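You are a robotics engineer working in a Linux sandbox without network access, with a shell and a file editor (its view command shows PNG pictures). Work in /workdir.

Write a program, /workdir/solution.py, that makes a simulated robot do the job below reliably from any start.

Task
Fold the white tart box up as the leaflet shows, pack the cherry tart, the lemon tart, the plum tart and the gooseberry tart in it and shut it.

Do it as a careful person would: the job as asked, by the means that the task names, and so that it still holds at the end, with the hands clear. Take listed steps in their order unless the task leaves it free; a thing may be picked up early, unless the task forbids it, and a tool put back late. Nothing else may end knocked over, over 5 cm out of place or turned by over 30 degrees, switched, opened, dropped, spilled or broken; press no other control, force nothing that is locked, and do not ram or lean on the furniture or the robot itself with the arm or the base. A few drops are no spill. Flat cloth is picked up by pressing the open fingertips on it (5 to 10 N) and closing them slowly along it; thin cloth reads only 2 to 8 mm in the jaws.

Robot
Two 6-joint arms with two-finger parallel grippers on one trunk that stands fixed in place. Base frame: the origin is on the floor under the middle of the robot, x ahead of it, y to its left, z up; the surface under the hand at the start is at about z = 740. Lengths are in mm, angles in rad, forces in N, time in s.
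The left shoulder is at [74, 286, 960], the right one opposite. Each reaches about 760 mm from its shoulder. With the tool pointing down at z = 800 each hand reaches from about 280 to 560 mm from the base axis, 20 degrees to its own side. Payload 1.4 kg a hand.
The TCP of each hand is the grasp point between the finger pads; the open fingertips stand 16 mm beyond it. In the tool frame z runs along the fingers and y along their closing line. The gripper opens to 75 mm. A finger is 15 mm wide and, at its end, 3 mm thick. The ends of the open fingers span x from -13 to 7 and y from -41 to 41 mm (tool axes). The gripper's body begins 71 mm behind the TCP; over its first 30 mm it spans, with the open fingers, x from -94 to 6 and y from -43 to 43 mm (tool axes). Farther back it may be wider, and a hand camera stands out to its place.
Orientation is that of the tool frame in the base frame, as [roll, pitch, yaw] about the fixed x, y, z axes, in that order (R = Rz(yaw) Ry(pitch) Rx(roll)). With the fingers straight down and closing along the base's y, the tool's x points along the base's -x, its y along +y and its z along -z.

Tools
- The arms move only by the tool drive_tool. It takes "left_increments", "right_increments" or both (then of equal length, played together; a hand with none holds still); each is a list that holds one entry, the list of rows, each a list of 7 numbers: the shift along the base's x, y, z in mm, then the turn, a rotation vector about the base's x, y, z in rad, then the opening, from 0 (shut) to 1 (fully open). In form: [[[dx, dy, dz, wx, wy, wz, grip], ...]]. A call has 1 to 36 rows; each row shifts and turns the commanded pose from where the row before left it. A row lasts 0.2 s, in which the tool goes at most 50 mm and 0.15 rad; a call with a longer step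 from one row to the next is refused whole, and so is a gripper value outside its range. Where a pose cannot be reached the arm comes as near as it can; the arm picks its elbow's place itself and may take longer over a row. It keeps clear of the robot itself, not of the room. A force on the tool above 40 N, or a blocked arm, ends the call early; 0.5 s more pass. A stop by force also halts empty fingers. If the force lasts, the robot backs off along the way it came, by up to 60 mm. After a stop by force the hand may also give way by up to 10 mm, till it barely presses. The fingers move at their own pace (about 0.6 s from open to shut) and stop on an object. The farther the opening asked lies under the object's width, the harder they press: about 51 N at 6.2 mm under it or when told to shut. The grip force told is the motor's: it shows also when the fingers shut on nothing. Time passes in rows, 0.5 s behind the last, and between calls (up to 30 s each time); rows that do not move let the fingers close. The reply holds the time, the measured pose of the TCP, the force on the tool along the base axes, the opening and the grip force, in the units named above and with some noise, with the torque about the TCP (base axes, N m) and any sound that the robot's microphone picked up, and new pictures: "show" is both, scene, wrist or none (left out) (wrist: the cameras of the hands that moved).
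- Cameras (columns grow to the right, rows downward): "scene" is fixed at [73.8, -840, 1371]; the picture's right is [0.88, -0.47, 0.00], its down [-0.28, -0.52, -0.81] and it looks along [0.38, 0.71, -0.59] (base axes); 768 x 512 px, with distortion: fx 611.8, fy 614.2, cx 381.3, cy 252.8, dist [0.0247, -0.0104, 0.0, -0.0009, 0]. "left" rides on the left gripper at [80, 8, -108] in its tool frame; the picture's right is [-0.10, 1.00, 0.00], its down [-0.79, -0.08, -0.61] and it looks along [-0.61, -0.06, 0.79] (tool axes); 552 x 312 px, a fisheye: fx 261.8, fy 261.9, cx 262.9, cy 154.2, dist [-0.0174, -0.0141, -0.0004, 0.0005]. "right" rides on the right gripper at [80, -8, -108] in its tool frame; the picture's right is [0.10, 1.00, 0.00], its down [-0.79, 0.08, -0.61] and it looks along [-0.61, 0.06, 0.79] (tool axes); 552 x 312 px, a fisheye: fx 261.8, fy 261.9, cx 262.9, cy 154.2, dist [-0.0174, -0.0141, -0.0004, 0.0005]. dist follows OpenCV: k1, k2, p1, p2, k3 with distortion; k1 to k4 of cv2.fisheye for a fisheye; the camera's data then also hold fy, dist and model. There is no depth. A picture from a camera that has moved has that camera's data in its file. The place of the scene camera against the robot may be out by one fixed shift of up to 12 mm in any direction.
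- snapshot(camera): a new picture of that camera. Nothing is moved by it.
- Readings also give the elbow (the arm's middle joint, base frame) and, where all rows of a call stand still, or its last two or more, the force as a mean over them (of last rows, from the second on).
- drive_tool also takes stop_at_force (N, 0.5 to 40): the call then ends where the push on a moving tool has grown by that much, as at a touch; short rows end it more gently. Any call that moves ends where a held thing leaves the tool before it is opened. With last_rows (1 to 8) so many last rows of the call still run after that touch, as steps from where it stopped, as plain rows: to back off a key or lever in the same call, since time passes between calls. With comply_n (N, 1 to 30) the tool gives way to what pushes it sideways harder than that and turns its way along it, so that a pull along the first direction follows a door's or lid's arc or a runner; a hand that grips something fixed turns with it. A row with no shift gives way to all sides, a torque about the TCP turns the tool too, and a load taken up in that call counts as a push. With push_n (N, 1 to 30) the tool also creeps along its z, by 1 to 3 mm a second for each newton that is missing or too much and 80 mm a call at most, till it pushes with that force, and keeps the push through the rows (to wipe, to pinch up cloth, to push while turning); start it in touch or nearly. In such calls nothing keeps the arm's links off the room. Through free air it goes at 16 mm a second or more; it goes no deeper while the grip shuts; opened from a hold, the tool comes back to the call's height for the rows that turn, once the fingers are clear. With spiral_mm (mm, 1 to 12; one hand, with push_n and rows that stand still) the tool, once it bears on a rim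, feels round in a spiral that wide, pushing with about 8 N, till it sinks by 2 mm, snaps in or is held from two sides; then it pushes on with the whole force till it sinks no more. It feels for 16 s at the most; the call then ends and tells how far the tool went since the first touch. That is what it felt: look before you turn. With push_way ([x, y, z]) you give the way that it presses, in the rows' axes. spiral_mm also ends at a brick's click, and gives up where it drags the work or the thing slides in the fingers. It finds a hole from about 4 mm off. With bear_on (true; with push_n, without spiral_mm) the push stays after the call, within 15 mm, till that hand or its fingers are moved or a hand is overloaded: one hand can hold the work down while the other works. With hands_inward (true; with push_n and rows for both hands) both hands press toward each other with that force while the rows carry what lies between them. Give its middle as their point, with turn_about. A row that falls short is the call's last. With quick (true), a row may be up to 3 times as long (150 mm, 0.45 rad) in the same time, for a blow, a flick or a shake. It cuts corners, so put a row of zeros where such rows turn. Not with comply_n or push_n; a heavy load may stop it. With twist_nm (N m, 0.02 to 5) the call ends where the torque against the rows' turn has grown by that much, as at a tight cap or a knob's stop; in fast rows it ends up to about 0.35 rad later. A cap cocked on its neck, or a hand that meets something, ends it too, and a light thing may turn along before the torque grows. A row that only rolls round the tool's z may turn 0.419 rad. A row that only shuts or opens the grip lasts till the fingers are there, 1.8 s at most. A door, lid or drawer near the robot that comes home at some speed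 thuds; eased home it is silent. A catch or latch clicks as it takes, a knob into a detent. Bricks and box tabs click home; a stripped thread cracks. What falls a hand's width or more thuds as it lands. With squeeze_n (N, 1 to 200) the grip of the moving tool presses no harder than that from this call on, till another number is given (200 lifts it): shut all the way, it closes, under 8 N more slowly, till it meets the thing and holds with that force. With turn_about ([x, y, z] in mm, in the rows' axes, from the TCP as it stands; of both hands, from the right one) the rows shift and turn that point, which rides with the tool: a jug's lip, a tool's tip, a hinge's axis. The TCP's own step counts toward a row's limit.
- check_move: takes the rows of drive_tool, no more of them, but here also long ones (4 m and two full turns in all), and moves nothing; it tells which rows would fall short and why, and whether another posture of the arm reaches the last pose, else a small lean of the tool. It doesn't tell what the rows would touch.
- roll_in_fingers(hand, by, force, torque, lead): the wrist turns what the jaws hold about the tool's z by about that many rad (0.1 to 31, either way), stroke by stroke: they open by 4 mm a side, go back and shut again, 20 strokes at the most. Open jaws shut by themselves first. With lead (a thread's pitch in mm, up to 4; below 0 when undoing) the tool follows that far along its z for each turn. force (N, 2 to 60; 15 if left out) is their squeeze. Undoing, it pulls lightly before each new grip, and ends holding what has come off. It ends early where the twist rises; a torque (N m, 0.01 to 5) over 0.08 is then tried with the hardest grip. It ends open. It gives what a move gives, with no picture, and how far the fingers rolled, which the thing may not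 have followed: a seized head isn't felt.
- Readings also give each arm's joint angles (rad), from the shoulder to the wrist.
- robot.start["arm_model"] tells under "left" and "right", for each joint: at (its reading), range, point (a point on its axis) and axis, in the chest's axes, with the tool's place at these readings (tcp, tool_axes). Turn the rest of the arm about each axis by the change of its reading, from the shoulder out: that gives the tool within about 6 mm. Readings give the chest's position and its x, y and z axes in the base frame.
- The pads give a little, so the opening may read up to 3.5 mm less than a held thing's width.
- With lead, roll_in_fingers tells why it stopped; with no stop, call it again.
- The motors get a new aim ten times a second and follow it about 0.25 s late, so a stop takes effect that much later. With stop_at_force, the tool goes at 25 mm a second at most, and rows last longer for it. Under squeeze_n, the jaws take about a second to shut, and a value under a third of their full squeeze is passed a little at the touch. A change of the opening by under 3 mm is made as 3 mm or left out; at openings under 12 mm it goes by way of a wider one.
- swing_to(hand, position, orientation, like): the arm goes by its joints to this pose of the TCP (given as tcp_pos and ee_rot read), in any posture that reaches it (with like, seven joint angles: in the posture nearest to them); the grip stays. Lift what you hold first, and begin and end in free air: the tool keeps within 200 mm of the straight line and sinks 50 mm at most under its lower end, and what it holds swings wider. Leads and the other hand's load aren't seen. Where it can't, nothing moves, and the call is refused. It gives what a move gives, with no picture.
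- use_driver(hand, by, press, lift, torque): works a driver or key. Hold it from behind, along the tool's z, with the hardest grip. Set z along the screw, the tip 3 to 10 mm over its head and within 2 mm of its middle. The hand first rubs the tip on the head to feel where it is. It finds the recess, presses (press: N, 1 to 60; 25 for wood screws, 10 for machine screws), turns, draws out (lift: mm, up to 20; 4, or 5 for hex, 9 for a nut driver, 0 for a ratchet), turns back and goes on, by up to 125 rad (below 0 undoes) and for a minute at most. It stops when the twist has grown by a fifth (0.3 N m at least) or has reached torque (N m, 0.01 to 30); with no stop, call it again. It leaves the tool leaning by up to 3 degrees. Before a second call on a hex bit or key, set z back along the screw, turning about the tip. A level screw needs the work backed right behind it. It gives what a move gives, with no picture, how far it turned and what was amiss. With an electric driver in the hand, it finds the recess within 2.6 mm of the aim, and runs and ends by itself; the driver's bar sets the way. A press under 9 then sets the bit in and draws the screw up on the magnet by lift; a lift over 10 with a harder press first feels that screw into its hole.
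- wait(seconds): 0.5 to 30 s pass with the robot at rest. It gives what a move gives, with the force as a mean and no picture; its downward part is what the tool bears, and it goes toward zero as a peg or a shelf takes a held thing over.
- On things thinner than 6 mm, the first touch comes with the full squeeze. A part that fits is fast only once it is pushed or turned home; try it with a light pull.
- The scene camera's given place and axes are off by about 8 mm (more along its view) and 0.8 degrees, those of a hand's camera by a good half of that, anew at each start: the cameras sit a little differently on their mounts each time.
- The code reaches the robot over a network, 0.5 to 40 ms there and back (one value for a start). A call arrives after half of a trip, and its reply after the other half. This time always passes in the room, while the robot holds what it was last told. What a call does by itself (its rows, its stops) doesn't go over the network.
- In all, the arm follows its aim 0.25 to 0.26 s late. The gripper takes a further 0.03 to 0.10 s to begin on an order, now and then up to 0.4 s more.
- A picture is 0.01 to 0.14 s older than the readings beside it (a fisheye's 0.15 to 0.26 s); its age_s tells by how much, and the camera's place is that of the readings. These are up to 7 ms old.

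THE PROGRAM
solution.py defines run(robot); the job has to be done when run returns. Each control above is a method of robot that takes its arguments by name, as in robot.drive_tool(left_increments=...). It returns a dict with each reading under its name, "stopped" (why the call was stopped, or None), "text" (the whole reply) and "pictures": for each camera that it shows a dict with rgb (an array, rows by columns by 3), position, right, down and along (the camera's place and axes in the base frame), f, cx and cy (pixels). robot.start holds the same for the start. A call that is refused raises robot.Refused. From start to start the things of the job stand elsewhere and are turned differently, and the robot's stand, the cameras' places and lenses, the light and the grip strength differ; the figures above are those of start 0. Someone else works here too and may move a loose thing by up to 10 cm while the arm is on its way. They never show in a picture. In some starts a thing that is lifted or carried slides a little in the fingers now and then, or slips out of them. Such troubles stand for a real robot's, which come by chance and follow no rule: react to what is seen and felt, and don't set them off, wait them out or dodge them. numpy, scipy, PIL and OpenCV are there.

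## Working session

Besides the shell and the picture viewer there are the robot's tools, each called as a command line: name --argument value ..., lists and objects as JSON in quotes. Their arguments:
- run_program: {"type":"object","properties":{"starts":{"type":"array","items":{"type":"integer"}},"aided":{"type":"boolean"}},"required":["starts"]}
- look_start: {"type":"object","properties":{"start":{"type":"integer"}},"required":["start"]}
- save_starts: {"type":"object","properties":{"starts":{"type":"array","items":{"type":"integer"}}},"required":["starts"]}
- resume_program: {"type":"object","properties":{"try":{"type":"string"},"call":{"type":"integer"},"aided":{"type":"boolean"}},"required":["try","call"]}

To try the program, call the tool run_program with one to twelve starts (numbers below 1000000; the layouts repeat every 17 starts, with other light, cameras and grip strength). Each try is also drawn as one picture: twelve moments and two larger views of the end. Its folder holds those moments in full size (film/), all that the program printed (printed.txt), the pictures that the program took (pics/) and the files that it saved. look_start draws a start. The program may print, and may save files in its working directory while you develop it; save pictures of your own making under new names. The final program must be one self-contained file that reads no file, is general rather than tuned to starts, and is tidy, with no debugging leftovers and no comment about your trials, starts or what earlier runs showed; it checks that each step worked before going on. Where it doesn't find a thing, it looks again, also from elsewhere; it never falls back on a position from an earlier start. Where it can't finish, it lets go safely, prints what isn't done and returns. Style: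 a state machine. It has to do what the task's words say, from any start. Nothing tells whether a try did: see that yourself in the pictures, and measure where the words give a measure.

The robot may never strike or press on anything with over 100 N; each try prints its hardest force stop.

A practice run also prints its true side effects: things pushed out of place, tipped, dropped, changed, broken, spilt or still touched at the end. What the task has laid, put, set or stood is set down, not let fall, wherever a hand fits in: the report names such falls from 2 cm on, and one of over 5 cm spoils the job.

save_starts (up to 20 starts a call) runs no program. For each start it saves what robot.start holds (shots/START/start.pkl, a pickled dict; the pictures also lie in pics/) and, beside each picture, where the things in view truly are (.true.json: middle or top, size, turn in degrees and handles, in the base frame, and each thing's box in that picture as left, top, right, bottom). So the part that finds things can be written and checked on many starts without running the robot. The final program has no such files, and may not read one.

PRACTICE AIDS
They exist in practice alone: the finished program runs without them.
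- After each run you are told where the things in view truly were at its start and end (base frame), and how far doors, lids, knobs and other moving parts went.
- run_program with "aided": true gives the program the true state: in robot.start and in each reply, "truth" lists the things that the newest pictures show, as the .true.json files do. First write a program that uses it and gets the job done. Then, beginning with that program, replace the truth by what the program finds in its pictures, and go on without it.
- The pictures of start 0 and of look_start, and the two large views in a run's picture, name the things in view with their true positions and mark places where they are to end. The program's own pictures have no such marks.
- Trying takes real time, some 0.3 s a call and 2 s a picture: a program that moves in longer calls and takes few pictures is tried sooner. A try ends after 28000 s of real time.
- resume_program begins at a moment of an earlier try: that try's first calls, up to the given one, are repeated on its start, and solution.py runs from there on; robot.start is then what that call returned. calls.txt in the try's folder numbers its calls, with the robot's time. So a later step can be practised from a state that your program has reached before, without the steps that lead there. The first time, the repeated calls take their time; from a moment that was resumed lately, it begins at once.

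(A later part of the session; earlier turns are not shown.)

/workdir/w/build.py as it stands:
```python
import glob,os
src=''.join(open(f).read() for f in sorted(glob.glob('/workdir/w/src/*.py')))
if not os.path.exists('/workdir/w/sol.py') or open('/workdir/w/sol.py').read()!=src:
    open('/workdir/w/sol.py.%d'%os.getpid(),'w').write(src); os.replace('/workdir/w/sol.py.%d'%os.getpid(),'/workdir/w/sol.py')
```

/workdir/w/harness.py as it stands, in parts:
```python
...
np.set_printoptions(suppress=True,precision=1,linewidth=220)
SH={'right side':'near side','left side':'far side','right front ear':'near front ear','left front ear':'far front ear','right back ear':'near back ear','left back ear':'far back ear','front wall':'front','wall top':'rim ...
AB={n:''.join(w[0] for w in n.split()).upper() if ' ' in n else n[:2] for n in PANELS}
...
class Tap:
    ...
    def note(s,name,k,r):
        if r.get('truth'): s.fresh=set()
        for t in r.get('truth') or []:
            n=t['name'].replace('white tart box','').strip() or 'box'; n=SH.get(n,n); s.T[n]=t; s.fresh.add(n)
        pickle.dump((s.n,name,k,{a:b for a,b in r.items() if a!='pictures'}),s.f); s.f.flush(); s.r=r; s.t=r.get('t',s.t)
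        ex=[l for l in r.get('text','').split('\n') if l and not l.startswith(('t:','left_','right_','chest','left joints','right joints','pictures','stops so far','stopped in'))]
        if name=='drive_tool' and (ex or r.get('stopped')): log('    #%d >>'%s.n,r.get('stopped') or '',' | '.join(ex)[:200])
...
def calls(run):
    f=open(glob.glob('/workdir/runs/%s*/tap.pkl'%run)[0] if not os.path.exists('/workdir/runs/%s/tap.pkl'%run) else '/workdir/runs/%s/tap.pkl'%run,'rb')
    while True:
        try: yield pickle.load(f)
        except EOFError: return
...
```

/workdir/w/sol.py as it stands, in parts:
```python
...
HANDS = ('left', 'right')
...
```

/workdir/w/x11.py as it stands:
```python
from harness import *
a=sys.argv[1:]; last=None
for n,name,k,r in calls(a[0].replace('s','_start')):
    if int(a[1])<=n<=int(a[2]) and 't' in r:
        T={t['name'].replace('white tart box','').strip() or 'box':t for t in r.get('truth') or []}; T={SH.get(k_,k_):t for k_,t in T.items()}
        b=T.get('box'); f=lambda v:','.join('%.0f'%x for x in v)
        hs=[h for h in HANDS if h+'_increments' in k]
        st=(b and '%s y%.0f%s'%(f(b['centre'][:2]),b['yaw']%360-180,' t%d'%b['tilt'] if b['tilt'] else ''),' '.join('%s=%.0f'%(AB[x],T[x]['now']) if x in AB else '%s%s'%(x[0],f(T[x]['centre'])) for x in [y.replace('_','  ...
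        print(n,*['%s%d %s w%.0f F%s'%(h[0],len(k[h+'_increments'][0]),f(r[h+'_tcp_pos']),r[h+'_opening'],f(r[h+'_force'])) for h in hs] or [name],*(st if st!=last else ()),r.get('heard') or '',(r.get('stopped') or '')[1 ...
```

```bash
cd /workdir/w; python lg.py 093s24 -v | cut -c1-300 | grep -v "ri=8./[78].! in=9./\(9.\|10.\)!$" | head -30; grep -n "spot_tart\|find_tarts\|>>\|grip\|room.*\(plum\|lemon\|cherry\|goose\)" /workdir/runs/093_start24/log.txt | cut -c1-200 | head -50
```

```text
093_start24 find S1*6 MOVE TARTS MOVE*2 FS*5 NS*2 ear*4 in*5 fr lock FW*4 NW*5 fl*5 ba lid pack*4 shut REFIND shut press*2 minq 0.41
   [MOVE] UPSET in check_grip < set_down < move_tart < move_carton
   [FS] #219 >> row 23 (left hand): the arm was blocked
   [ear] #341 r FAIL0.10 d(+6 -1 -0.7)
   [lock] #471 >> row 1 (left hand): the held thing left the tool
   [lock] #484 l q0.87 d(+2 -4 -0.9) fr=89/89 ri=89/81! in=90/99! FS=89/89
   [FW] #508 >> row 14 (right hand): the arm was blocked 
   [fl] #572 r q0.86 d(+2 -6 -0.5) ri=89/81!
   [fl] #580 r q0.89 d(+0 -4 -0.0) ri=89/81! fl=15/17
   [fl] #590 r q0.88 d(+1 -4 -0.2) ri=89/81! fl=38/39
   [fl] #597 r q0.89 d(+2 -5 -0.3) ri=89/80! fl=42/43
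   [fl] #604 r q0.88 d(+2 -5 -0.3) ri=89/79!
   [ba] #625 r q0.59 d(+2 -4 +0.2) ri=89/79! in=90/98! ba=?/25 li=5/3 NS=89/88
   [lid] #632 l q0.56 d(+5 -3 -0.3) ri=89/82 in=90/98!
   [lid] #642 >>  the left forearm leant on something, up to 6 N
   [lid] #644 >>  the left forearm leant on something, up to 5 N
   [lid] #652 l q0.74/0.69/0.76/0.73 d(+4 -2 -1.1) ri=89/82 in=90/98! ba=43/43 li=?/12
   [pack] #672 l q0.91 d(+5 -3 -1.1) ri=89/82 in=90/98!
   [pack] #686 l q0.72 d(+5 -3 -1.0) ri=89/82 in=90/98!
   [pack] #711 r q0.77 d(+4 -3 -0.9) ri=89/82 in=90/98!
   [pack] #726 l q0.72 d(+4 -3 -0.9) ri=89/82 in=90/98!
   [pack] #765 l q0.71 d(+4 -2 -0.9) ri=89/82 in=90/99!
   [pack] #782 l q0.79 d(+4 -3 -0.8) ri=89/82 in=90/99!
   [pack] #798 l q0.72 d(+4 -3 -0.8) ri=89/82 in=90/99!
   [shut] #802 l FAIL0.39 d(+4 -3 -0.8) ri=89/82 in=90/99!
   [shut] #802 l FAIL0.38 d(+5 -13 -4.8) ri=89/82 in=90/99!
   [shut] UPSET in look < shut < advance
   [REFIND] #808 l q0.77 d(+2 -4 -0.8) ri=89/82 in=90/99! FFE=90/86
   [REFIND] #808 r q0.88 d(+4 -4 -0.7) ri=89/82 in=90/99!
   [shut] #815 l q0.41 d(+6 -4 -1.0) ri=89/82 in=90/99!
8:    #50 find_tarts  c(388 395)d(+6 +1) p(400 -315)d(-3 -6) g(488 -378)d(-2 -4) l(612 350)d(+6 -1)
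26:    room 40 (plum,right,-3,5,75) (plum,right,-21,5,75)
27:    #106 spot_tart  c(388 395)d(+6 +1) g(488 -378)d(-2 -4) l(612 350)d(+6 -1) p(405 -316)d(+2 -7)
28:    #108 spot_tart  c(388 395)d(+6 +1) g(488 -378)d(-2 -4) l(612 350)d(+6 -1) p(404 -316)d(+1 -6)
29:    UPSET in check_grip < set_down < move_tart < move_carton
31:    #138 find_tarts  c(388 392)d(+6 -2) l(615 350)d(+8 -1) p(395 -318)d(-8 -8) g(480 -382)d(-10 -8)
33:    room 40 (plum,right,-3,5,75) (plum,right,-24,5,75)
34:    #142 spot_tart  c(388 392)d(+6 -2) l(615 350)d(+8 -1) g(480 -382)d(-10 -8) p(404 -316)d(+2 -6)
35:    #146 spot_tart  c(388 392)d(+6 -2) l(615 350)d(+8 -1) g(480 -382)d(-10 -8) p(405 -316)d(+2 -8)
36:    grip [-2.5 -0.5 -0. ] w46.4
37:    #170 spot_tart  c(388 392)d(+6 -2) l(615 350)d(+8 -1) g(480 -382)d(-10 -8) p(392 -454)d(-0 -12)
49:    #219 >> stopped in row 23 (left hand): the arm was blocked; the commanded pose is now the measured one 
100:    #471 >> stopped in row 1 (left hand): the held thing left the tool; the commanded pose is now the measured one 
101:    #480 >>  heard: click, click
108:    #508 >> stopped in row 14 (right hand): the arm was blocked (hand on something outside); the commanded pose is now the measured one 
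143:    #642 >>  the left forearm leant on something, up to 6 N
144:    #644 >>  the left forearm leant on something, up to 5 N
148:    room 21 (lemon,left,5,18,75) (lemon,left,34,18,64)
149:    #656 spot_tart  c(388 392)d(+6 -2) g(480 -382)d(-10 -8) p(392 -454)d(-0 -12) l(617 348)d(+10 -4)
150:    #661 spot_tart  c(388 392)d(+6 -2) g(480 -382)d(-10 -8) p(392 -454)d(-0 -12) l(616 345)d(+9 -6)
152:    grip [-4.3  0.   0.4] w45.1
156:    room 20 (gooseberry,right,-11,5,75) (gooseberry,right,-26,5,64)
157:    #693 spot_tart  c(388 392)d(+6 -2) p(392 -454)d(-0 -12) g(485 -385)d(-5 -11) L(416 22)d(+4 -3)in(34 25 z12)
158:    #698 spot_tart  c(388 392)d(+6 -2) p(392 -454)d(-0 -12) g(486 -382)d(-4 -8) L(416 22)d(+4 -3)in(34 25 z12)
160:    grip [-3.  0.  0.] w45.1
164:    room 17 (plum,right,-25,5,75) (plum,right,139,5,64)
165:    #733 spot_tart  c(388 392)d(+6 -2) p(386 -454)d(-8 -12) L(416 21)d(+4 -4)in(34 25 z12) G(351 12)d(+4 -4)in(-31 22 z12)
166:    #738 spot_tart  c(388 392)d(+6 -2) p(386 -453)d(-7 -11) L(416 21)d(+4 -4)in(34 25 z12) G(351 12)d(+4 -4)in(-31 22 z12)
168:    grip [-3.6 -0.4  0.1] w41.4
172:    room 14 (cherry,left,16,5,75) (cherry,left,49,5,64)
173:    #769 spot_tart  c(390 394)d(+8 +0) L(417 22)d(+5 -3)in(34 25 z12) P(421 -37)d(+3 -4)in(35 -33 z12) G(351 13)d(+4 -3)in(-31 22 z12)
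174:    #774 spot_tart  c(392 392)d(+10 -2) L(417 22)d(+5 -3)in(34 25 z12) P(421 -37)d(+3 -4)in(35 -33 z12) G(351 13)d(+4 -3)in(-31 22 z12)
176:    grip [-3.  0.  0.] w45.5
```

```bash
cd /workdir/w; python - <<'E'
from harness import *
last=None
for n,name,k,r in calls('093_start24'):
    if 106<=n<=124 and 't' in r or 146<=n<=166 and 't' in r:
        t=[t for t in r.get('truth') or [] if 'plum' in t['name']]
        print(n,name,len(k.get('right_increments',[[]])[0]),np.round(r['right_tcp_pos']),'w',r['right_opening'],'g',r['right_grip_force'],r['right_force'],k.get('squeeze_n',''),t and (np.round(t[0]['centre']),t[0]['tilt'],t[0]['size']),r.get('stopped') or '',r.get('heard') or '')
E
sed -n 1,12p /workdir/runs/093_start24/log.txt | cut -c1-200
```

```text
107 drive_tool 3 [ 404. -313.  790.] w 75.0 g 0.0 [0.3, -0.5, 0.0]  (array([ 403., -309.,  750.]), 0, [53.0, 53.0, 20.0])  
109 drive_tool 1 [ 401. -313.  788.] w 75.0 g 0.1 [0.8, -1.0, -0.9]  (array([ 403., -309.,  750.]), 0, [53.0, 53.0, 20.0])  
110 drive_tool 2 [ 400. -313.  755.] w 75.0 g 0.0 [0.0, -0.3, 5.7]  (array([ 403., -309.,  750.]), 0, [53.0, 53.0, 20.0])  
111 drive_tool 1 [ 401. -313.  755.] w 75.0 g 0.1 [-1.2, 0.2, 2.2]  (array([ 403., -309.,  750.]), 0, [53.0, 53.0, 20.0])  
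112 drive_tool 1 [ 401. -314.  755.] w 75.0 g 0.0 [-1.2, -0.2, 6.0]  (array([ 403., -309.,  750.]), 0, [53.0, 53.0, 20.0])  
113 drive_tool 1 [ 401. -314.  755.] w 75.0 g 0.0 [-0.2, 1.0, 8.0]  (array([ 403., -309.,  750.]), 0, [53.0, 53.0, 20.0])  
114 drive_tool 12 [ 401. -314.  755.] w 65.3 g 2.8 [0.6, 0.0, 6.4] 4 (array([ 403., -309.,  750.]), 0, [53.0, 53.0, 20.0])  
115 drive_tool 3 [ 409. -313.  789.] w 42.9 g 0.1 [0.4, 0.7, -1.2]  (array([ 403., -309.,  750.]), 0, [53.0, 53.0, 20.0])  
116 drive_tool 1 [ 406. -312.  817.] w 27.9 g 0.0 [0.3, 0.4, -0.5]  (array([ 403., -309.,  750.]), 0, [53.0, 53.0, 20.0])  
117 drive_tool 6 [ 386. -420.  849.] w 0.0 g 37.2 [0.5, 0.5, -0.5]  (array([ 403., -309.,  750.]), 0, [53.0, 53.0, 20.0])  
118 drive_tool 2 [ 386. -420.  850.] w 0.0 g 36.7 [0.1, -0.2, -0.8]  (array([ 403., -309.,  750.]), 0, [53.0, 53.0, 20.0])  
119 drive_tool 4 [ 386. -420.  851.] w 74.8 g 0.0 [0.9, -1.3, -0.4] 200 (array([ 403., -309.,  750.]), 0, [53.0, 53.0, 20.0])  
120 drive_tool 1 [ 386. -421.  856.] w 74.8 g 0.1 [-0.1, -0.8, -0.3] 200 (array([ 403., -309.,  750.]), 0, [53.0, 53.0, 20.0])  
121 drive_tool 1 [ 386. -421.  856.] w 74.8 g 0.1 [-0.8, 0.2, 0.3]  (array([ 403., -309.,  750.]), 0, [53.0, 53.0, 20.0])  
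122 drive_tool 16 [ 351. -247.  944.] w 74.8 g 0.0 [-1.0, -0.7, -0.7]  (array([ 403., -309.,  750.]), 0, [53.0, 53.0, 20.0])  
123 drive_tool 2 [ 351. -247.  944.] w 74.8 g 0.1 [-1.3, -0.9, -0.4]  (array([ 403., -309.,  750.]), 0, [53.0, 53.0, 20.0])  
147 drive_tool 1 [ 403. -315.  790.] w 74.8 g 0.0 [-0.9, 0.7, 0.1]  (array([ 403., -309.,  750.]), 0, [53.0, 53.0, 20.0])  
148 drive_tool 2 [ 403. -316.  755.] w 74.8 g 0.0 [0.3, 0.8, 3.5]  (array([ 403., -309.,  750.]), 0, [53.0, 53.0, 20.0])  
149 drive_tool 1 [ 404. -314.  756.] w 75.0 g 0.3 [-1.2, 0.0, 2.7]  (array([ 403., -309.,  750.]), 0, [53.0, 53.0, 20.0])  
150 drive_tool 1 [ 404. -315.  755.] w 74.8 g 0.0 [-1.8, 0.5, 2.5]  (array([ 403., -309.,  750.]), 0, [53.0, 53.0, 20.0])  
151 drive_tool 1 [ 403. -314.  755.] w 74.8 g 0.0 [0.2, 0.1, 5.5]  (array([ 403., -309.,  750.]), 0, [53.0, 53.0, 20.0])  
152 drive_tool 12 [ 404. -315.  755.] w 46.4 g 3.4 [1.2, -1.0, 6.0] 4 (array([ 403., -314.,  750.]), 0, [53.0, 53.0, 20.0])  
153 drive_tool 3 [ 404. -315.  788.] w 46.4 g 2.3 [-0.5, 0.2, -0.4]  (array([ 403., -314.,  781.]), 0, [53.0, 53.0, 20.0])  
154 drive_tool 1 [ 405. -315.  816.] w 46.4 g 2.3 [-0.5, 0.1, -0.9]  (array([ 403., -314.,  810.]), 0, [53.0, 53.0, 20.0])  
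155 drive_tool 7 [ 389. -444.  850.] w 46.4 g 2.1 [-0.2, 0.3, -1.4]  (array([ 388., -440.,  843.]), 0, [53.0, 53.0, 20.0])  
156 drive_tool 2 [ 388. -444.  850.] w 46.4 g 1.9 [0.1, -0.1, -0.8]  (array([ 388., -440.,  843.]), 0, [53.0, 53.0, 20.0])  
158 drive_tool 1 [ 389. -444.  851.] w 46.4 g 2.1 [-0.7, -0.6, -0.2]  (array([ 389., -440.,  844.]), 0, [53.0, 53.0, 20.0])  
159 drive_tool 3 [ 394. -445.  788.] w 46.4 g 2.1 [-0.7, 1.0, 0.4]  (array([ 394., -442.,  782.]), 0, [53.0, 53.0, 20.0])  
160 drive_tool 1 [ 391. -447.  788.] w 46.4 g 2.6 [-0.1, 0.9, -0.3]  (array([ 392., -442.,  781.]), 1, [53.0, 53.0, 20.0])  
161 drive_tool 1 [ 393. -447.  791.] w 43.6 g 14.7 [-0.8, -0.2, -1.1]  (array([ 393., -442.,  784.]), 1, [53.0, 53.0, 20.0])  
162 drive_tool 1 [ 392. -448.  790.] w 39.4 g 3.4 [-0.1, 0.6, 0.0]  (array([ 392., -444.,  783.]), 1, [53.0, 53.0, 20.0])  
163 drive_tool 1 [ 392. -449.  760.] w 39.8 g 6.4 [0.6, -0.8, 0.5]  (array([ 393., -444.,  754.]), 1, [53.0, 53.0, 20.0])  
164 drive_tool 1 [ 391. -445.  759.] w 39.8 g 6.4 [-1.7, 0.4, 0.0]  (array([ 391., -442.,  752.]), 2, [53.0, 53.0, 20.0])  
165 drive_tool 1 [ 392. -448.  759.] w 39.8 g 5.8 [1.2, -1.0, -1.5]  (array([ 393., -443.,  752.]), 2, [53.0, 53.0, 20.0])  
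166 drive_tool 1 [ 391. -446.  760.] w 39.8 g 6.1 [-0.3, -0.1, -0.4]  (array([ 391., -442.,  753.]), 2, [53.0, 53.0, 20.0])  
#0 t0 find the things
    #5 l q0.83 (479 124 y12) d(-1 +2 -2.0)
    #5 r q0.90 (479 124 y12) d(+1 -0 +0.5)
    #12 r q0.86 (479 124 y12) d(+2 -0 +1.1)
    #16 r q0.91 (479 124 y12) d(+1 -1 +0.0)
    #23 l q0.83 (479 124 y12) d(+2 -2 -0.2)
    #27 l q0.84 (479 124 y12) d(+5 -4 -0.6)
    #50 find_tarts  c(388 395)d(+6 +1) p(400 -315)d(-3 -6) g(488 -378)d(-2 -4) l(612 350)d(+6 -1)
#50 t71 raise a side
    goal [380.   5. 740.] edge 266.0 in way ['plum']
    room 22 near side(left,60,180,5,38)
    #54 l q0.81 (479 124 y12) d(+6 -5 -1.0)
```

```bash
cd /workdir/w; cat > x12.py <<'E'
from harness import *
import glob
for pat in sys.argv[1:]:
  for d in sorted(glob.glob('/workdir/runs/%s*'%pat)):
    run=d.split('/')[-1]; cur={}
    for n,name,k,r in calls(run):
        if name!='drive_tool': continue
        for h in HANDS:
            if h+'_increments' in k:
                rows=k[h+'_increments'][0]
                if k.get('squeeze_n')==4 and len(rows)>=12 and rows[-1][6]==0: cur[h]=[n,[]]
                if h in cur:
                    if rows[-1][6]>0:
                        n0,L=cur.pop(h); g=[x[1] for x in L]; w=[x[0] for x in L]
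                        flag=max(g)>6 or max(w)-min(w)>2
                        print(run,h[0],n0,'Fz%.0f'%L[0][2],' '.join('%.1f/%.1f'%x[:2] for x in L) if flag else 'w%.1f g%.1f..%.1f'%(w[0],min(g),max(g)))
                    else: cur[h][1].append((r[h+'_opening'],r[h+'_grip_force'],r[h+'_force'][2]))
E
python x12.py 093 092 087 | cut -c1-250 | awk 'length>60' ; python x12.py 093 092 087 | awk 'length<=60' | awk '{print $4,$5,$6}' | tr '\n' ';' | cut -c1-3500
```

```text
093_start20 r 97 Fz2 43.2/4.6 43.2/5.1 47.4/23.0 43.2/4.0 43.2/4.5 43.2/4.3 43.2/4.2 43.2/4.6 43.2/4.4 43.2/3.6 43.2/4.3 43.2/4.7 43.2/4.5 43.2/3.9 43.2/3.9
093_start20 l 731 Fz-0 46.8/1.8 43.5/4.6 43.5/4.4 43.5/4.8 43.5/4.2 43.5/4.7 43.5/3.9 43.5/4.7 43.5/4.4 43.5/4.5 43.5/4.7 43.5/4.3 43.5/4.4 43.5/4.3 43.5/4.6
093_start22 r 124 Fz0 43.5/5.0 43.5/5.4 43.5/5.4 43.5/5.9 43.5/6.0 43.5/5.4 43.5/5.5 43.5/5.4 43.5/5.3 43.5/5.7 43.5/5.6 43.5/6.1 43.5/5.2 43.5/5.7 43.5/5.4
093_start24 r 114 Fz6 65.3/2.8 42.9/0.1 27.9/0.0 0.0/37.2 0.0/36.7
093_start24 r 152 Fz6 46.4/3.4 46.4/2.3 46.4/2.3 46.4/2.1 46.4/1.9 46.4/2.1 46.4/2.1 46.4/2.6 43.6/14.7 39.4/3.4 39.8/6.4 39.8/6.4 39.8/5.8 39.8/6.1 39.8/6.1
093_start24 r 742 Fz0 42.0/8.2 41.4/4.5 41.4/4.3 41.4/4.0 41.4/4.2 41.4/4.3 41.4/3.7 41.4/4.3 41.4/4.5 41.4/4.6 41.4/4.7 41.4/4.2 41.4/4.2 41.4/4.3
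093_start28 l 664 Fz0 42.2/6.2 42.2/6.5 42.2/6.6 42.2/6.6 42.2/6.1 42.2/6.5 42.2/5.9 42.2/6.4 42.2/6.7 42.2/7.0 42.2/5.9 42.2/6.5 42.2/6.6 42.2/6.4 42.2/5.9 42.2/6.8 42.2/6.3 42.2/6.6 42.2/6.0 42.2/6.6 42.2/6.1 42.2/6.1 42.2/6.7 42.2/6.7 42.2/6.7
093_start29 l 818 Fz1 43.2/4.7 43.2/5.2 43.2/4.6 20.4/0.0 6.8/0.0 0.0/2.1 0.0/2.0
093_start34 l 634 Fz0 43.6/5.2 43.6/5.5 43.6/5.3 43.6/5.6 43.6/5.5 43.6/6.4 43.6/5.6 43.6/6.1 43.6/6.0 43.6/5.9 43.6/6.0 43.6/5.5 43.6/5.8
093_start44 r 648 Fz0 44.4/6.4 44.0/4.6 44.0/4.9 44.0/5.2 44.0/4.7 44.0/4.7 44.0/5.0 44.0/4.7 44.0/4.3 44.0/4.5 44.0/4.7 44.0/4.9 44.0/5.0 44.0/4.9 44.0/5.0 44.0/4.8 44.0/5.5
092_start18 l 110 Fz-1 41.2/6.6 41.4/6.8 41.4/6.8 41.4/7.2 41.4/7.0 41.4/6.5 41.4/6.7 41.4/6.4 41.4/7.2 41.4/6.6 41.4/6.8 41.4/6.5 41.4/6.7
092_start21 r 261 Fz0 45.3/15.4 45.3/3.6 45.3/3.6 45.3/3.8 45.3/3.4 45.3/3.3 45.3/3.2 45.3/3.7 45.3/2.9 45.3/3.0 45.3/3.4 45.3/3.4 45.3/2.9 45.3/2.9 45.3/3.4
092_start21 r 833 Fz1 44.2/4.8 44.2/4.3 44.2/4.6 28.3/0.2 0.0/23.1
092_start26 r 738 Fz-1 44.4/3.4 42.4/5.7 42.4/5.9 42.4/5.6 42.4/6.0 42.4/5.9 42.4/6.1 42.4/5.8 42.4/5.5 42.4/5.8 42.4/5.9 42.4/6.2 42.4/6.5 42.4/5.9
092_start26 l 775 Fz-0 43.6/7.0 43.2/4.9 43.2/5.2 43.2/4.6 43.2/4.9 43.2/4.9 43.2/5.0 43.2/5.3 43.2/4.7 43.2/5.1 43.2/4.9 43.2/4.6 43.2/4.8 43.2/5.0
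092_start31 r 653 Fz1 43.9/7.4 43.3/4.5 43.3/5.2 43.3/5.2 43.3/4.7 43.3/5.2 43.3/5.4 43.3/5.8 43.3/5.1 43.3/5.3 43.3/5.3 43.3/5.2 43.3/5.4 43.3/5.1
092_start31 r 766 Fz-1 45.0/3.4 45.0/3.2 45.0/3.6 35.9/0.1 0.0/0.0
092_start37 l 757 Fz1 42.3/6.1 42.3/6.5 42.3/6.3 42.3/6.9 42.3/6.1 42.3/6.1 42.3/5.8 42.3/6.7 42.3/7.0 42.3/5.9 42.3/6.4 42.3/6.7 42.3/6.3 42.3/6.5 42.3/6.0
092_start39 r 719 Fz2 43.1/4.1 43.1/3.9 40.3/6.4 40.3/6.6 40.3/6.5 40.3/6.0 40.3/5.9 40.3/6.5 40.3/6.7 40.3/6.2 40.3/6.9 40.3/6.1 40.3/6.7 40.3/6.6 40.3/6.8
092_start39 l 793 Fz1 43.1/4.4 43.1/4.2 45.4/16.9 43.1/5.1 43.1/4.8 43.1/4.9 43.1/5.1 43.1/4.6 43.1/4.5 43.1/4.5 43.1/4.4 43.1/5.2 43.1/4.7 43.1/5.0 43.1/4.7
092_start39 r 828 Fz1 46.5/2.1 43.3/4.5 43.3/4.4 43.3/4.2 43.3/4.6 43.3/4.2 43.3/4.6 43.3/4.5 43.3/5.1 43.3/4.7 43.3/4.4 43.3/5.0 43.3/4.9
092_start44 r 611 Fz2 46.6/2.9 42.5/5.3 42.9/5.9 42.9/5.3 42.9/5.8 42.9/6.2 42.9/5.9 42.9/5.1 42.9/5.8 42.9/5.7 42.9/5.6 42.5/5.6 42.9/5.4 42.9/5.9
092_start44 l 749 Fz-0 42.9/6.2 42.9/6.1 42.9/6.1 42.9/6.0 42.9/5.8 42.9/5.9 42.9/5.4 42.9/6.2 42.9/5.3 42.9/5.9 42.9/5.9 42.9/5.8 42.9/5.5 42.9/5.2
092_start48 r 650 Fz1 43.5/6.1 43.2/4.8 42.9/4.4 42.9/4.9 42.9/5.1 42.9/5.1 42.9/4.4 42.9/4.8 42.9/4.2 42.9/4.7 42.9/4.9 42.9/5.0 42.9/4.5 42.9/5.1 42.9/4.9
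092_start48 l 719 Fz1 43.5/6.1 43.2/4.4 43.2/3.9 43.2/4.0 43.2/4.1 43.2/4.7 43.2/4.3 43.2/4.4 43.2/4.4 43.2/4.5 43.2/4.6 43.2/4.5 43.2/3.3 43.2/3.9 43.2/4.5
092_start48 r 758 Fz0 42.9/4.8 47.6/1.9 42.9/4.4 42.9/5.0 42.9/4.9 42.9/5.5 42.9/4.9 42.9/4.5 42.9/5.0 42.9/4.6 42.9/4.4 42.9/4.4 42.9/5.0 42.9/4.8 42.9/4.5
087_start17 r 583 Fz0 43.9/5.4 43.9/5.3 43.9/5.1 43.9/5.2 43.9/6.4 43.9/5.5 43.9/5.7 43.9/5.8 43.9/5.7 43.9/6.0 43.9/5.5 43.9/5.6 43.9/5.3 43.9/5.8 43.9/5.7
087_start20 r 683 Fz-0 45.3/2.8 45.0/2.2 41.4/5.9 41.4/5.7 41.4/5.8 41.4/5.9 41.4/5.3 41.4/5.9 41.4/5.9 41.4/5.8 41.4/5.8 41.4/5.9 41.4/5.8 41.4/6.2 41.4/6.1
087_start20 l 722 Fz2 45.3/2.6 45.3/2.6 37.5/0.0 0.0/21.1 0.0/21.8
087_start22 l 1193 Fz0 49.2/2.9 49.2/2.6 49.2/2.6 49.2/2.5 49.2/2.5 49.2/2.5 49.2/2.8 47.0/2.3 46.5/2.4 46.5/1.9 46.5/2.8 46.5/2.6 46.5/2.0 46.5/2.4 46.5/1.7
087_start23 r 780 Fz0 42.5/6.4 42.5/6.5 42.5/6.3 42.5/6.6 42.5/6.1 42.5/5.9 42.5/6.1 42.5/6.7 42.5/6.4 42.5/6.2 42.5/6.7 42.5/6.5 42.5/6.3 42.5/6.3
087_start24 r 102 Fz16 73.0/6.9 53.0/0.2 46.4/2.5 43.3/4.2 43.3/4.6 43.3/4.4 43.1/4.0 43.3/4.8 43.3/3.6 43.3/4.2 42.7/3.1 43.1/4.9 43.1/5.0 43.1/5.4 43.1/5.0
087_start25 l 111 Fz-1 43.7/5.6 43.7/6.3 43.7/6.4 43.7/5.6 43.7/6.2 43.7/5.4 43.7/5.8 43.7/6.2 43.7/6.0 43.7/6.0 43.7/5.7 43.7/6.2 43.7/5.5 43.7/6.4
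087_start25 l 821 Fz-0 42.1/7.7 42.1/7.7 42.1/7.5 42.1/7.7 42.1/7.4 42.1/7.6 42.1/7.7 42.1/7.5 42.1/7.3 42.1/7.9 42.1/7.4 42.1/7.6 42.1/7.8 42.1/8.0 42.1/7.6
087_start29 r 96 Fz0 41.5/5.7 41.5/6.1 41.5/5.5 41.5/5.6 41.5/5.8 41.5/5.8 41.5/5.7 41.5/6.0 41.5/6.1 41.5/5.9 41.5/6.3 41.5/5.4 41.5/5.8 41.5/5.9 41.5/5.6
087_start29 r 1013 Fz-0 44.1/4.1 44.1/3.8 44.1/4.2 25.4/0.1 0.0/44.0
087_start30 r 661 Fz1 43.5/6.2 43.5/5.8 43.5/5.4 43.5/5.0 43.5/5.4 43.5/5.4 43.5/5.5 43.5/6.2 43.5/5.5 43.5/5.6 43.5/6.1 43.5/5.6 43.5/5.4 43.5/5.5 43.5/5.7
Fz-0 w44.1 g2.8..3.8;Fz0 w44.4 g3.1..4.5;Fz-1 w45.3 g2.2..3.8;Fz1 w45.1 g2.5..3.7;Fz0 w45.1 g2.6..3.6;Fz1 w45.5 g2.3..3.7;Fz-0 w45.3 g2.5..3.6;Fz1 w44.5 g3.5..4.4;Fz-0 w44.3 g3.6..4.4;Fz0 w45.1 g2.2..3.5;Fz-0 w44.5 g3.7..4.7;Fz0 w42.8 g4.8..6.0;Fz1 w45.2 g2.2..3.7;Fz1 w45.5 g2.9..4.0;Fz-0 w45.0 g2.3..3.0;Fz0 w44.2 g3.5..4.3;Fz1 w43.0 g4.1..5.0;Fz-0 w43.2 g3.7..4.9;Fz1 w44.1 g3.4..4.2;Fz0 w45.2 g3.0..4.1;Fz2 w43.3 g4.6..5.8;Fz1 w45.0 g2.6..3.6;Fz-0 w45.2 g2.6..3.7;Fz1 w45.2 g2.7..4.0;Fz-1 w43.9 g4.6..5.8;Fz0 w45.4 g3.7..6.0;Fz-1 w46.5 g2.4..3.0;Fz1 w45.1 g2.3..3.3;Fz2 w44.4 g3.2..4.7;Fz0 w45.1 g2.5..3.5;Fz0 w45.5 g2.9..3.9;Fz-0 w43.4 g4.2..4.9;Fz1 w44.5 g3.2..4.1;Fz-0 w45.0 g2.1..3.2;Fz0 w43.4 g3.9..5.1;Fz-0 w45.0 g2.5..3.4;Fz-1 w44.2 g3.4..4.3;Fz1 w43.6 g5.2..6.0;Fz0 w45.4 g2.6..3.5;Fz0 w44.1 g3.0..4.0;Fz-1 w45.4 g2.9..4.2;Fz0 w45.8 g2.7..3.6;Fz1 w45.5 g2.9..3.6;Fz-1 w45.1 g3.1..4.0;Fz0 w44.0 g3.6..4.4;Fz1 w44.0 g2.8..4.3;Fz2 w44.0 g3.5..4.6;Fz-0 w45.4 g2.8..3.8;Fz1 w43.1 g4.5..5.5;Fz1 w45.4 g2.5..3.6;Fz1 w45.1 g2.6..3.6;Fz-0 w45.1 g2.8..3.7;Fz0 w42.3 g4.6..5.5;Fz0 w45.1 g2.5..3.7;Fz-0 w44.1 g3.3..4.3;Fz-0 w43.1 g4.6..5.9;Fz1 w44.3 g4.0..5.5;Fz-0 w45.4 g3.1..4.0;Fz0 w45.1 g3.4..3.9;Fz1 w44.8 g3.7..4.7;Fz0 w45.6 g2.7..3.8;Fz-0 w43.3 g4.5..5.7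;Fz-0 w45.5 g2.2..3.4;Fz1 w43.3 g4.9..5.7;Fz0 w45.3 g3.0..3.9;Fz0 w45.3 g3.0..3.9;Fz2 w45.1 g3.1..4.1;Fz-0 w44.4 g3.3..4.8;Fz-1 w45.1 g2.9..4.0;Fz1 w45.3 g3.5..4.2;Fz-0 w44.9 g2.5..3.1;Fz0 w44.9 g2.3..3.5;Fz1 w43.5 g4.2..5.1;Fz-0 w45.4 g2.4..3.3;Fz0 w44.5 g4.0..4.5;Fz1 w45.1 g2.4..3.7;Fz1 w45.4 g2.6..3.4;Fz0 w44.7 g4.1..5.0;Fz0 w46.6 g2.5..3.1;Fz1 w45.1 g3.3..4.5;Fz0 w44.8 g4.4..5.5;Fz-0 w46.8 g2.3..3.8;Fz0 w46.4 g2.5..3.8;Fz1 w46.4 g2.1..3.2;Fz-0 w45.6 g3.3..4.3;Fz0 w46.8 g2.3..3.2;Fz-0 w43.2 g3.7..5.0;Fz-0 w45.0 g2.5..3.4;Fz0 w44.1 g3.3..4.2;Fz-0 w45.3 g2.3..3.5;Fz-1 w44.2 g4.3..5.1;Fz2 w45.5 g2.5..3.6;Fz0 w46.2 g2.3..3.5;Fz-1 w45.2 g3.1..3.8;Fz-0 w44.2 g4.1..5.3;Fz2 w46.0 g2.5..3.6;Fz-0 w45.8 g2.4..3.4;Fz1 w45.0 g3.0..4.1;Fz1 w45.2 g2.3..3.5;Fz1 w45.8 g2.5..3.6;Fz0 w44.8 g3.2..4.4;Fz0 w45.5 g2.7..3.8;Fz1 w45.0 g3.0..3.9;Fz-0 w45.8 g2.2..3.2;Fz0 w45.8 g2.5..3.2;Fz-0 w45.8 g2.5..3.2;Fz-1 w45.5 g2.4..3.4;Fz-0 w44.8 g2.9..3.9;Fz-0 w45.0 g3.0..3.8;Fz0 w44.8 g3.0..4.2;Fz1 w45.0 g2.6..4.2;Fz-0 w45.0 g2.8..4.0;Fz-1 w51.5 g2.0..3.1;Fz-0 w45.0 g2.9..4.0;Fz1 w46.8 g3.0..4.0;Fz-0 w44.3 g3.6..4.9;Fz-0 w46.5 g2.4..3.2;Fz-0 w45.3 g2.6..3.8;Fz-0 w46.4 g2.7..3.7;Fz-0 w44.5 g4.6..5.6;Fz0 w44.5 g4.3..5.5;Fz0 w46.4 g2.2..3.8;Fz1 w43.3 g3.9..5.4;Fz-1 w44.8 g2.3..3.6;Fz-0 w44.1 g2.7..3.3;Fz0 w44.2 g3.2..4.4;Fz-0 w45.3 g2.2..3.1;Fz0 w43.2 g4.4..5.2;Fz1 w45.4 g3.4..4.3;Fz0 w44.3 g4.1..5.4;Fz0 w44.3 g4.4..5.4;Fz-1 w45.3 g3.4..4.4;Fz1 w45.3 g3.3..4.4;Fz2 w45.6 g3.6..4.8;Fz0 w45.3 g3.2..4.6;Fz0 w45.2 g3.3..4.3;Fz-0 w45.2 g3.1..4.2;Fz1 w44.4 g4.1..5.2;Fz0 w45.6 g2.6..3.7;Fz2 w45.2 g3.1..4.1;
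```

```bash
cd /workdir/w; awk '/shut the lid/{f=1} f' /workdir/runs/093_start28/log.txt | cut -c1-200 | head -24; python x11.py 093s28 749 792 back lid flap near_wing far_wing | cut -c1-170
```

```text
#738 t1583 shut the lid
    room 29 (left,-90,50,0) (right,20)
    room 40 (left,18)
    #742 l FAIL0.35 (406 -15 y3) d(+8 +10 +1.4) in=93/99
    #742 l FAIL0.39 (406 -15 y3) d(-2 +9 -10.6) in=93/99
    UPSET in look < shut < advance
#743 t1592 find the carton again
    #748 l q0.71 (406 -15 y3) d(+6 +8 +1.2) in=93/99
    #748 r q0.84 (406 -15 y3) d(+8 +9 +1.3) in=93/99
#751 t1606 shut the lid
    room 29 (left,-90,50,0) (right,20)
    room 40 (left,18)
    #755 l q0.35 (406 -15 y3) d(+9 +10 +1.0) in=93/99
    #776 >> stopped in row 1 (left hand): the force on the tool passed its limit at 40 N (the readings are from after the stop); the commanded pose is now the measured one 
    #792 l FAIL0.22/0.31/0.27/0.27/0.17 (426 22 y-1) d(-11 -27 +5.0) in=93/99 li=31/12! fl=81/42!
    #792 l q0.72/0.77/0.77/0.55/0.08 (426 22 y-1) d(+8 +7 +0.7) in=93/99 li=31/33 fl=81/71!
    UPSET in look < shut < advance
#793 t1669 shut the lid
    room 29 (left,90,-25,0) (right,20)
    room 40 (left,5)
    #797 l q0.57 (426 22 y-1) d(+8 +7 +0.9) in=93/98 ba=48/46
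    #834 l q0.72/0.70/0.70/0.61/0.57 (428 22 y-1) d(+4 +12 +1.0) in=93/99 ba=?/91 li=44/86! fl=81/93!
#834 t1727 press the lid home
    room 40 (left,0,20)
749 l1 393,118,957 w75 F-1,2,-1 r1 381,-262,1052 w75 F-1,1,-1 406,-13 y3 li=12 fl=41 NW=84  
750 l23 289,389,976 w75 F1,0,0 r23 272,-392,977 w75 F0,0,1 406,-13 y3 ba=43 li=12 fl=41 NW=84 FW=87  
751 l2 289,390,976 w75 F1,0,1 r2 272,-392,977 w75 F2,-0,0  
752 l1 289,390,976 w75 F2,-0,1  
753 l19 397,122,854 w75 F-1,-0,1 406,-13 y3 fl=41  
754 l2 397,122,839 w75 F1,0,-0  
756 l3 399,110,780 w50 F-1,0,-0 406,-13 y3 ba=43  
757 l1 399,97,779 w50 F-0,0,1  
758 l1 401,98,780 w50 F-1,1,0  
759 r1 271,-394,977 w75 F0,-0,1  
760 r13 416,-309,884 w75 F-1,-0,1 406,-13 y3 li=12 fl=41 NW=84  
761 r2 416,-309,884 w75 F-0,-1,-0  
762 r18 408,-140,843 w75 F0,-1,1 406,-13 y3 ba=83 li=17 NW=84  
763 r4 403,-116,823 w75 F-0,-2,2 406,-7 y3 ba=90 li=26 NW=84  
764 r2 404,-105,816 w75 F-1,-4,3 406,-7 y3 ba=90 li=40 NW=84  
765 r2 406,-98,812 w75 F-2,-3,3 408,-5 y3 ba=90 li=50 NW=87  
766 r1 407,-95,810 w75 F-2,-3,2 410,-4 y3 ba=90 li=53 NW=87  
767 r1 410,-90,809 w75 F-3,-5,5 413,0 y4 ba=90 li=54 NW=87  
768 r1 411,-89,810 w75 F1,-5,4 414,1 y4 ba=90 li=54 NW=87  
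769 r1 411,-88,809 w75 F-1,-6,5 414,2 y4 ba=90 li=54 NW=87  
770 l8 399,167,873 w50 F0,0,-1 409,12 y4 ba=90 li=53 fl=34 NW=87 FW=87  
771 l23 386,132,915 w75 F-3,5,1 419,19 y-2 ba=90 li=45 fl=54 NW=86 FW=87  
772 l2 394,89,914 w75 F-2,5,-2 425,25 y-5 ba=90 li=32 fl=116 NW=86 FW=87  
773 l2 394,94,900 w74 F-0,10,5 425,25 y-5 ba=76 li=54 fl=107 NW=86 FW=87  
774 l2 394,91,897 w73 F-1,16,14 425,25 y-5 ba=74 li=57 fl=107 NW=86 FW=88  
775 l2 393,75,897 w73 F-7,21,24 426,25 y-5 t4 ba=74 li=57 fl=116 NW=86 FW=88  
776 l1 384,78,903 w75 F-1,2,1 421,23 y-2 ba=70 li=54 fl=112 NW=86 FW=88  row 1 (left hand): the force on the tool passed i
777 r3 418,-85,817 w75 F-3,-8,8 425,26 y-1 ba=78 li=49 fl=113 NW=86 FW=88  
778 l9 389,88,878 w60 F-4,12,15 r9 419,-84,814 w75 F-1,-5,4 425,25 y-1 ba=76 li=57 fl=115 NW=86 FW=88  
779 l3 402,65,853 w50 F-3,9,6 r3 421,-88,814 w75 F-2,-9,8 428,22 y-1 ba=75 li=57 fl=133 NW=86  
780 l3 407,41,848 w34 F-2,5,2 r3 421,-86,815 w75 F-1,-7,6 428,22 y-1 ba=78 li=54 fl=150 NW=86  
781 l3 409,40,828 w34 F0,2,0 r3 421,-82,815 w75 F0,-2,2 427,23 y-1 ba=82 li=50 fl=151 NW=86  
782 l2 405,46,813 w35 F1,1,2 r2 421,-82,815 w75 F-0,-1,2 427,23 y-1 ba=82 li=50 fl=141 NW=86  
783 r7 411,-108,895 w75 F-1,1,-1 426,24 y-1 li=37 fl=81 NW=86 FW=88  
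784 l9 409,69,880 w43 F-1,-1,-0 426,24 y-1 ba=64 li=37 fl=81 NW=86 FW=88  
785 l4 410,70,977 w43 F0,-0,-2 r4 410,-109,974 w75 F0,-0,-0 426,24 y-1 ba=50 li=31 fl=81 NW=86 FW=88  
786 r2 411,-108,1021 w75 F-0,-0,-1 426,24 y-1 li=31 fl=81 NW=86 FW=88  
787 r17 273,-392,1028 w75 F0,0,1  
788 r3 271,-394,973 w75 F0,-0,1  
789 l1 410,70,977 w43 F0,-0,-0  
790 l19 411,49,950 w75 F-1,2,-1  
791 l2 411,49,950 w75 F-2,0,-0  
```

```bash
cd /workdir/w; python - <<'E'
from harness import *
for run in ['093_start31']:
    last=None
    for n,name,k,r in calls(run):
        T={t['name'].replace('white tart box','').strip() or 'box':t for t in r.get('truth') or []}; T={SH.get(k_,k_):t for k_,t in T.items()}
        if n>640 and n<845 and 'back' in T:
            s=tuple(round(T[x]['now']/3)*3 if x in T else None for x in ('back','lid','flap','near wing','far wing'))+tuple(np.round(np.array(T['box']['centre'][:2])/3)*3)
            if s!=last: print(n,name,[h[0]+str(np.round(r[h+'_tcp_pos'])) for h in HANDS if h+'_increments' in k],[None if x is None else int(x) for x in s]); last=s
E
grep -n "^#\|room" /workdir/runs/093_start31/log.txt | awk -F'[#: ]' '1' | awk '/raise the lid/{f=1} f' | head -24 | cut -c1-120
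```

```text
650 drive_tool ['r[ 298. -397.  978.]'] [24, None, None, None, None, 381, 21]
667 drive_tool ['r[ 297. -394.  978.]'] [45, None, None, None, None, 381, 21]
674 drive_tool ['l[286. 401. 975.]'] [45, 15, 48, 87, 90, 381, 21]
680 drive_tool ['r[ 642. -305.  796.]'] [45, 15, 48, None, 90, 381, 21]
693 drive_tool ['r[ 570. -231.  818.]'] [45, 15, 48, 87, 90, 381, 21]
694 drive_tool ['r[555. -78. 822.]'] [45, 15, 48, None, 90, 381, 21]
695 drive_tool ['r[390.   2. 871.]'] [45, 15, None, None, 90, 381, 21]
703 drive_tool ['r[411. -13. 773.]'] [45, None, None, None, None, 381, 21]
709 drive_tool ['r[394.   6. 874.]'] [45, None, None, None, 90, 381, 21]
711 drive_tool ['r[ 295. -396. 1035.]'] [45, 15, 48, 87, 90, 381, 21]
714 drive_tool ['l[393.  50. 892.]'] [45, None, None, None, None, 381, 21]
752 drive_tool ['l[430. 442. 860.]'] [45, 15, 48, 87, 90, 381, 21]
765 drive_tool ['l[336. -18. 879.]'] [45, 15, None, 87, 90, 381, 21]
769 drive_tool ['l[341. -22. 831.]'] [45, 15, None, 87, None, 381, 21]
772 drive_tool ['l[342. -20. 772.]'] [45, None, None, 87, None, 381, 21]
778 drive_tool ['l[341. -28. 885.]'] [45, 15, 48, 87, 90, 381, 21]
780 drive_tool ['l[398.  41. 893.]'] [45, None, None, None, None, 381, 21]
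784 drive_tool ['l[289. 398. 981.]'] [45, 15, 48, 87, 90, 381, 21]
804 drive_tool ['r[577. -76. 821.]'] [45, 15, 48, None, 90, 381, 21]
805 drive_tool ['r[412.  40. 878.]'] [45, None, None, None, None, 381, 21]
815 drive_tool ['l[288. 398. 979.]', 'r[ 294. -396.  980.]'] [45, 15, 48, 87, 90, 381, 21]
822 drive_tool ['r[413.  44. 836.]'] [27, None, None, None, None, 378, 21]
830 drive_tool ['r[415.  50. 766.]'] [27, None, None, None, None, 381, 21]
833 drive_tool ['r[ 293. -394.  976.]'] [27, 42, 57, 87, 90, 381, 21]
843 drive_tool ['l[383. 131. 794.]'] [27, None, None, None, None, 381, 21]
146:#648 t1439 raise the lid
147:    room 8 (left,45,-70,5,-28,15) (right,5)
151:#672 t1509 pack the tarts
152:    room 20 (gooseberry,right,-1,30,75) (gooseberry,right,-47,30,64)
159:#716 t1579 pack the tarts
160:    room 20 (lemon,left,8,5,75) (lemon,left,-32,5,64)
167:#750 t1620 pack the tarts
168:    room 17 (cherry,left,20,5,75) (cherry,left,43,5,64)
175:#782 t1661 pack the tarts
176:    room 16 (plum,right,-22,5,75) (plum,right,118,5,64)
182:#808 t1700 find the carton again
185:#816 t1714 put the tart down
186:    room 15 (plum,right,118,5,64)
191:#838 t1752 pack the tarts
192:#838 t1752 shut the lid
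193:    room 29 (left,90,-25,0) (right,20)
194:    room 40 (left,5)
199:#889 t1820 bring the carton within reach
200:    room 16 (near side,right,-15,0,30)
205:#897 t1838 find the carton again
210:#910 t1855 bring the carton within reach
211:    room 16 (near side,right,-15,0,30)
215:#915 t1866 find the carton again
220:#928 t1883 bring the carton within reach
```

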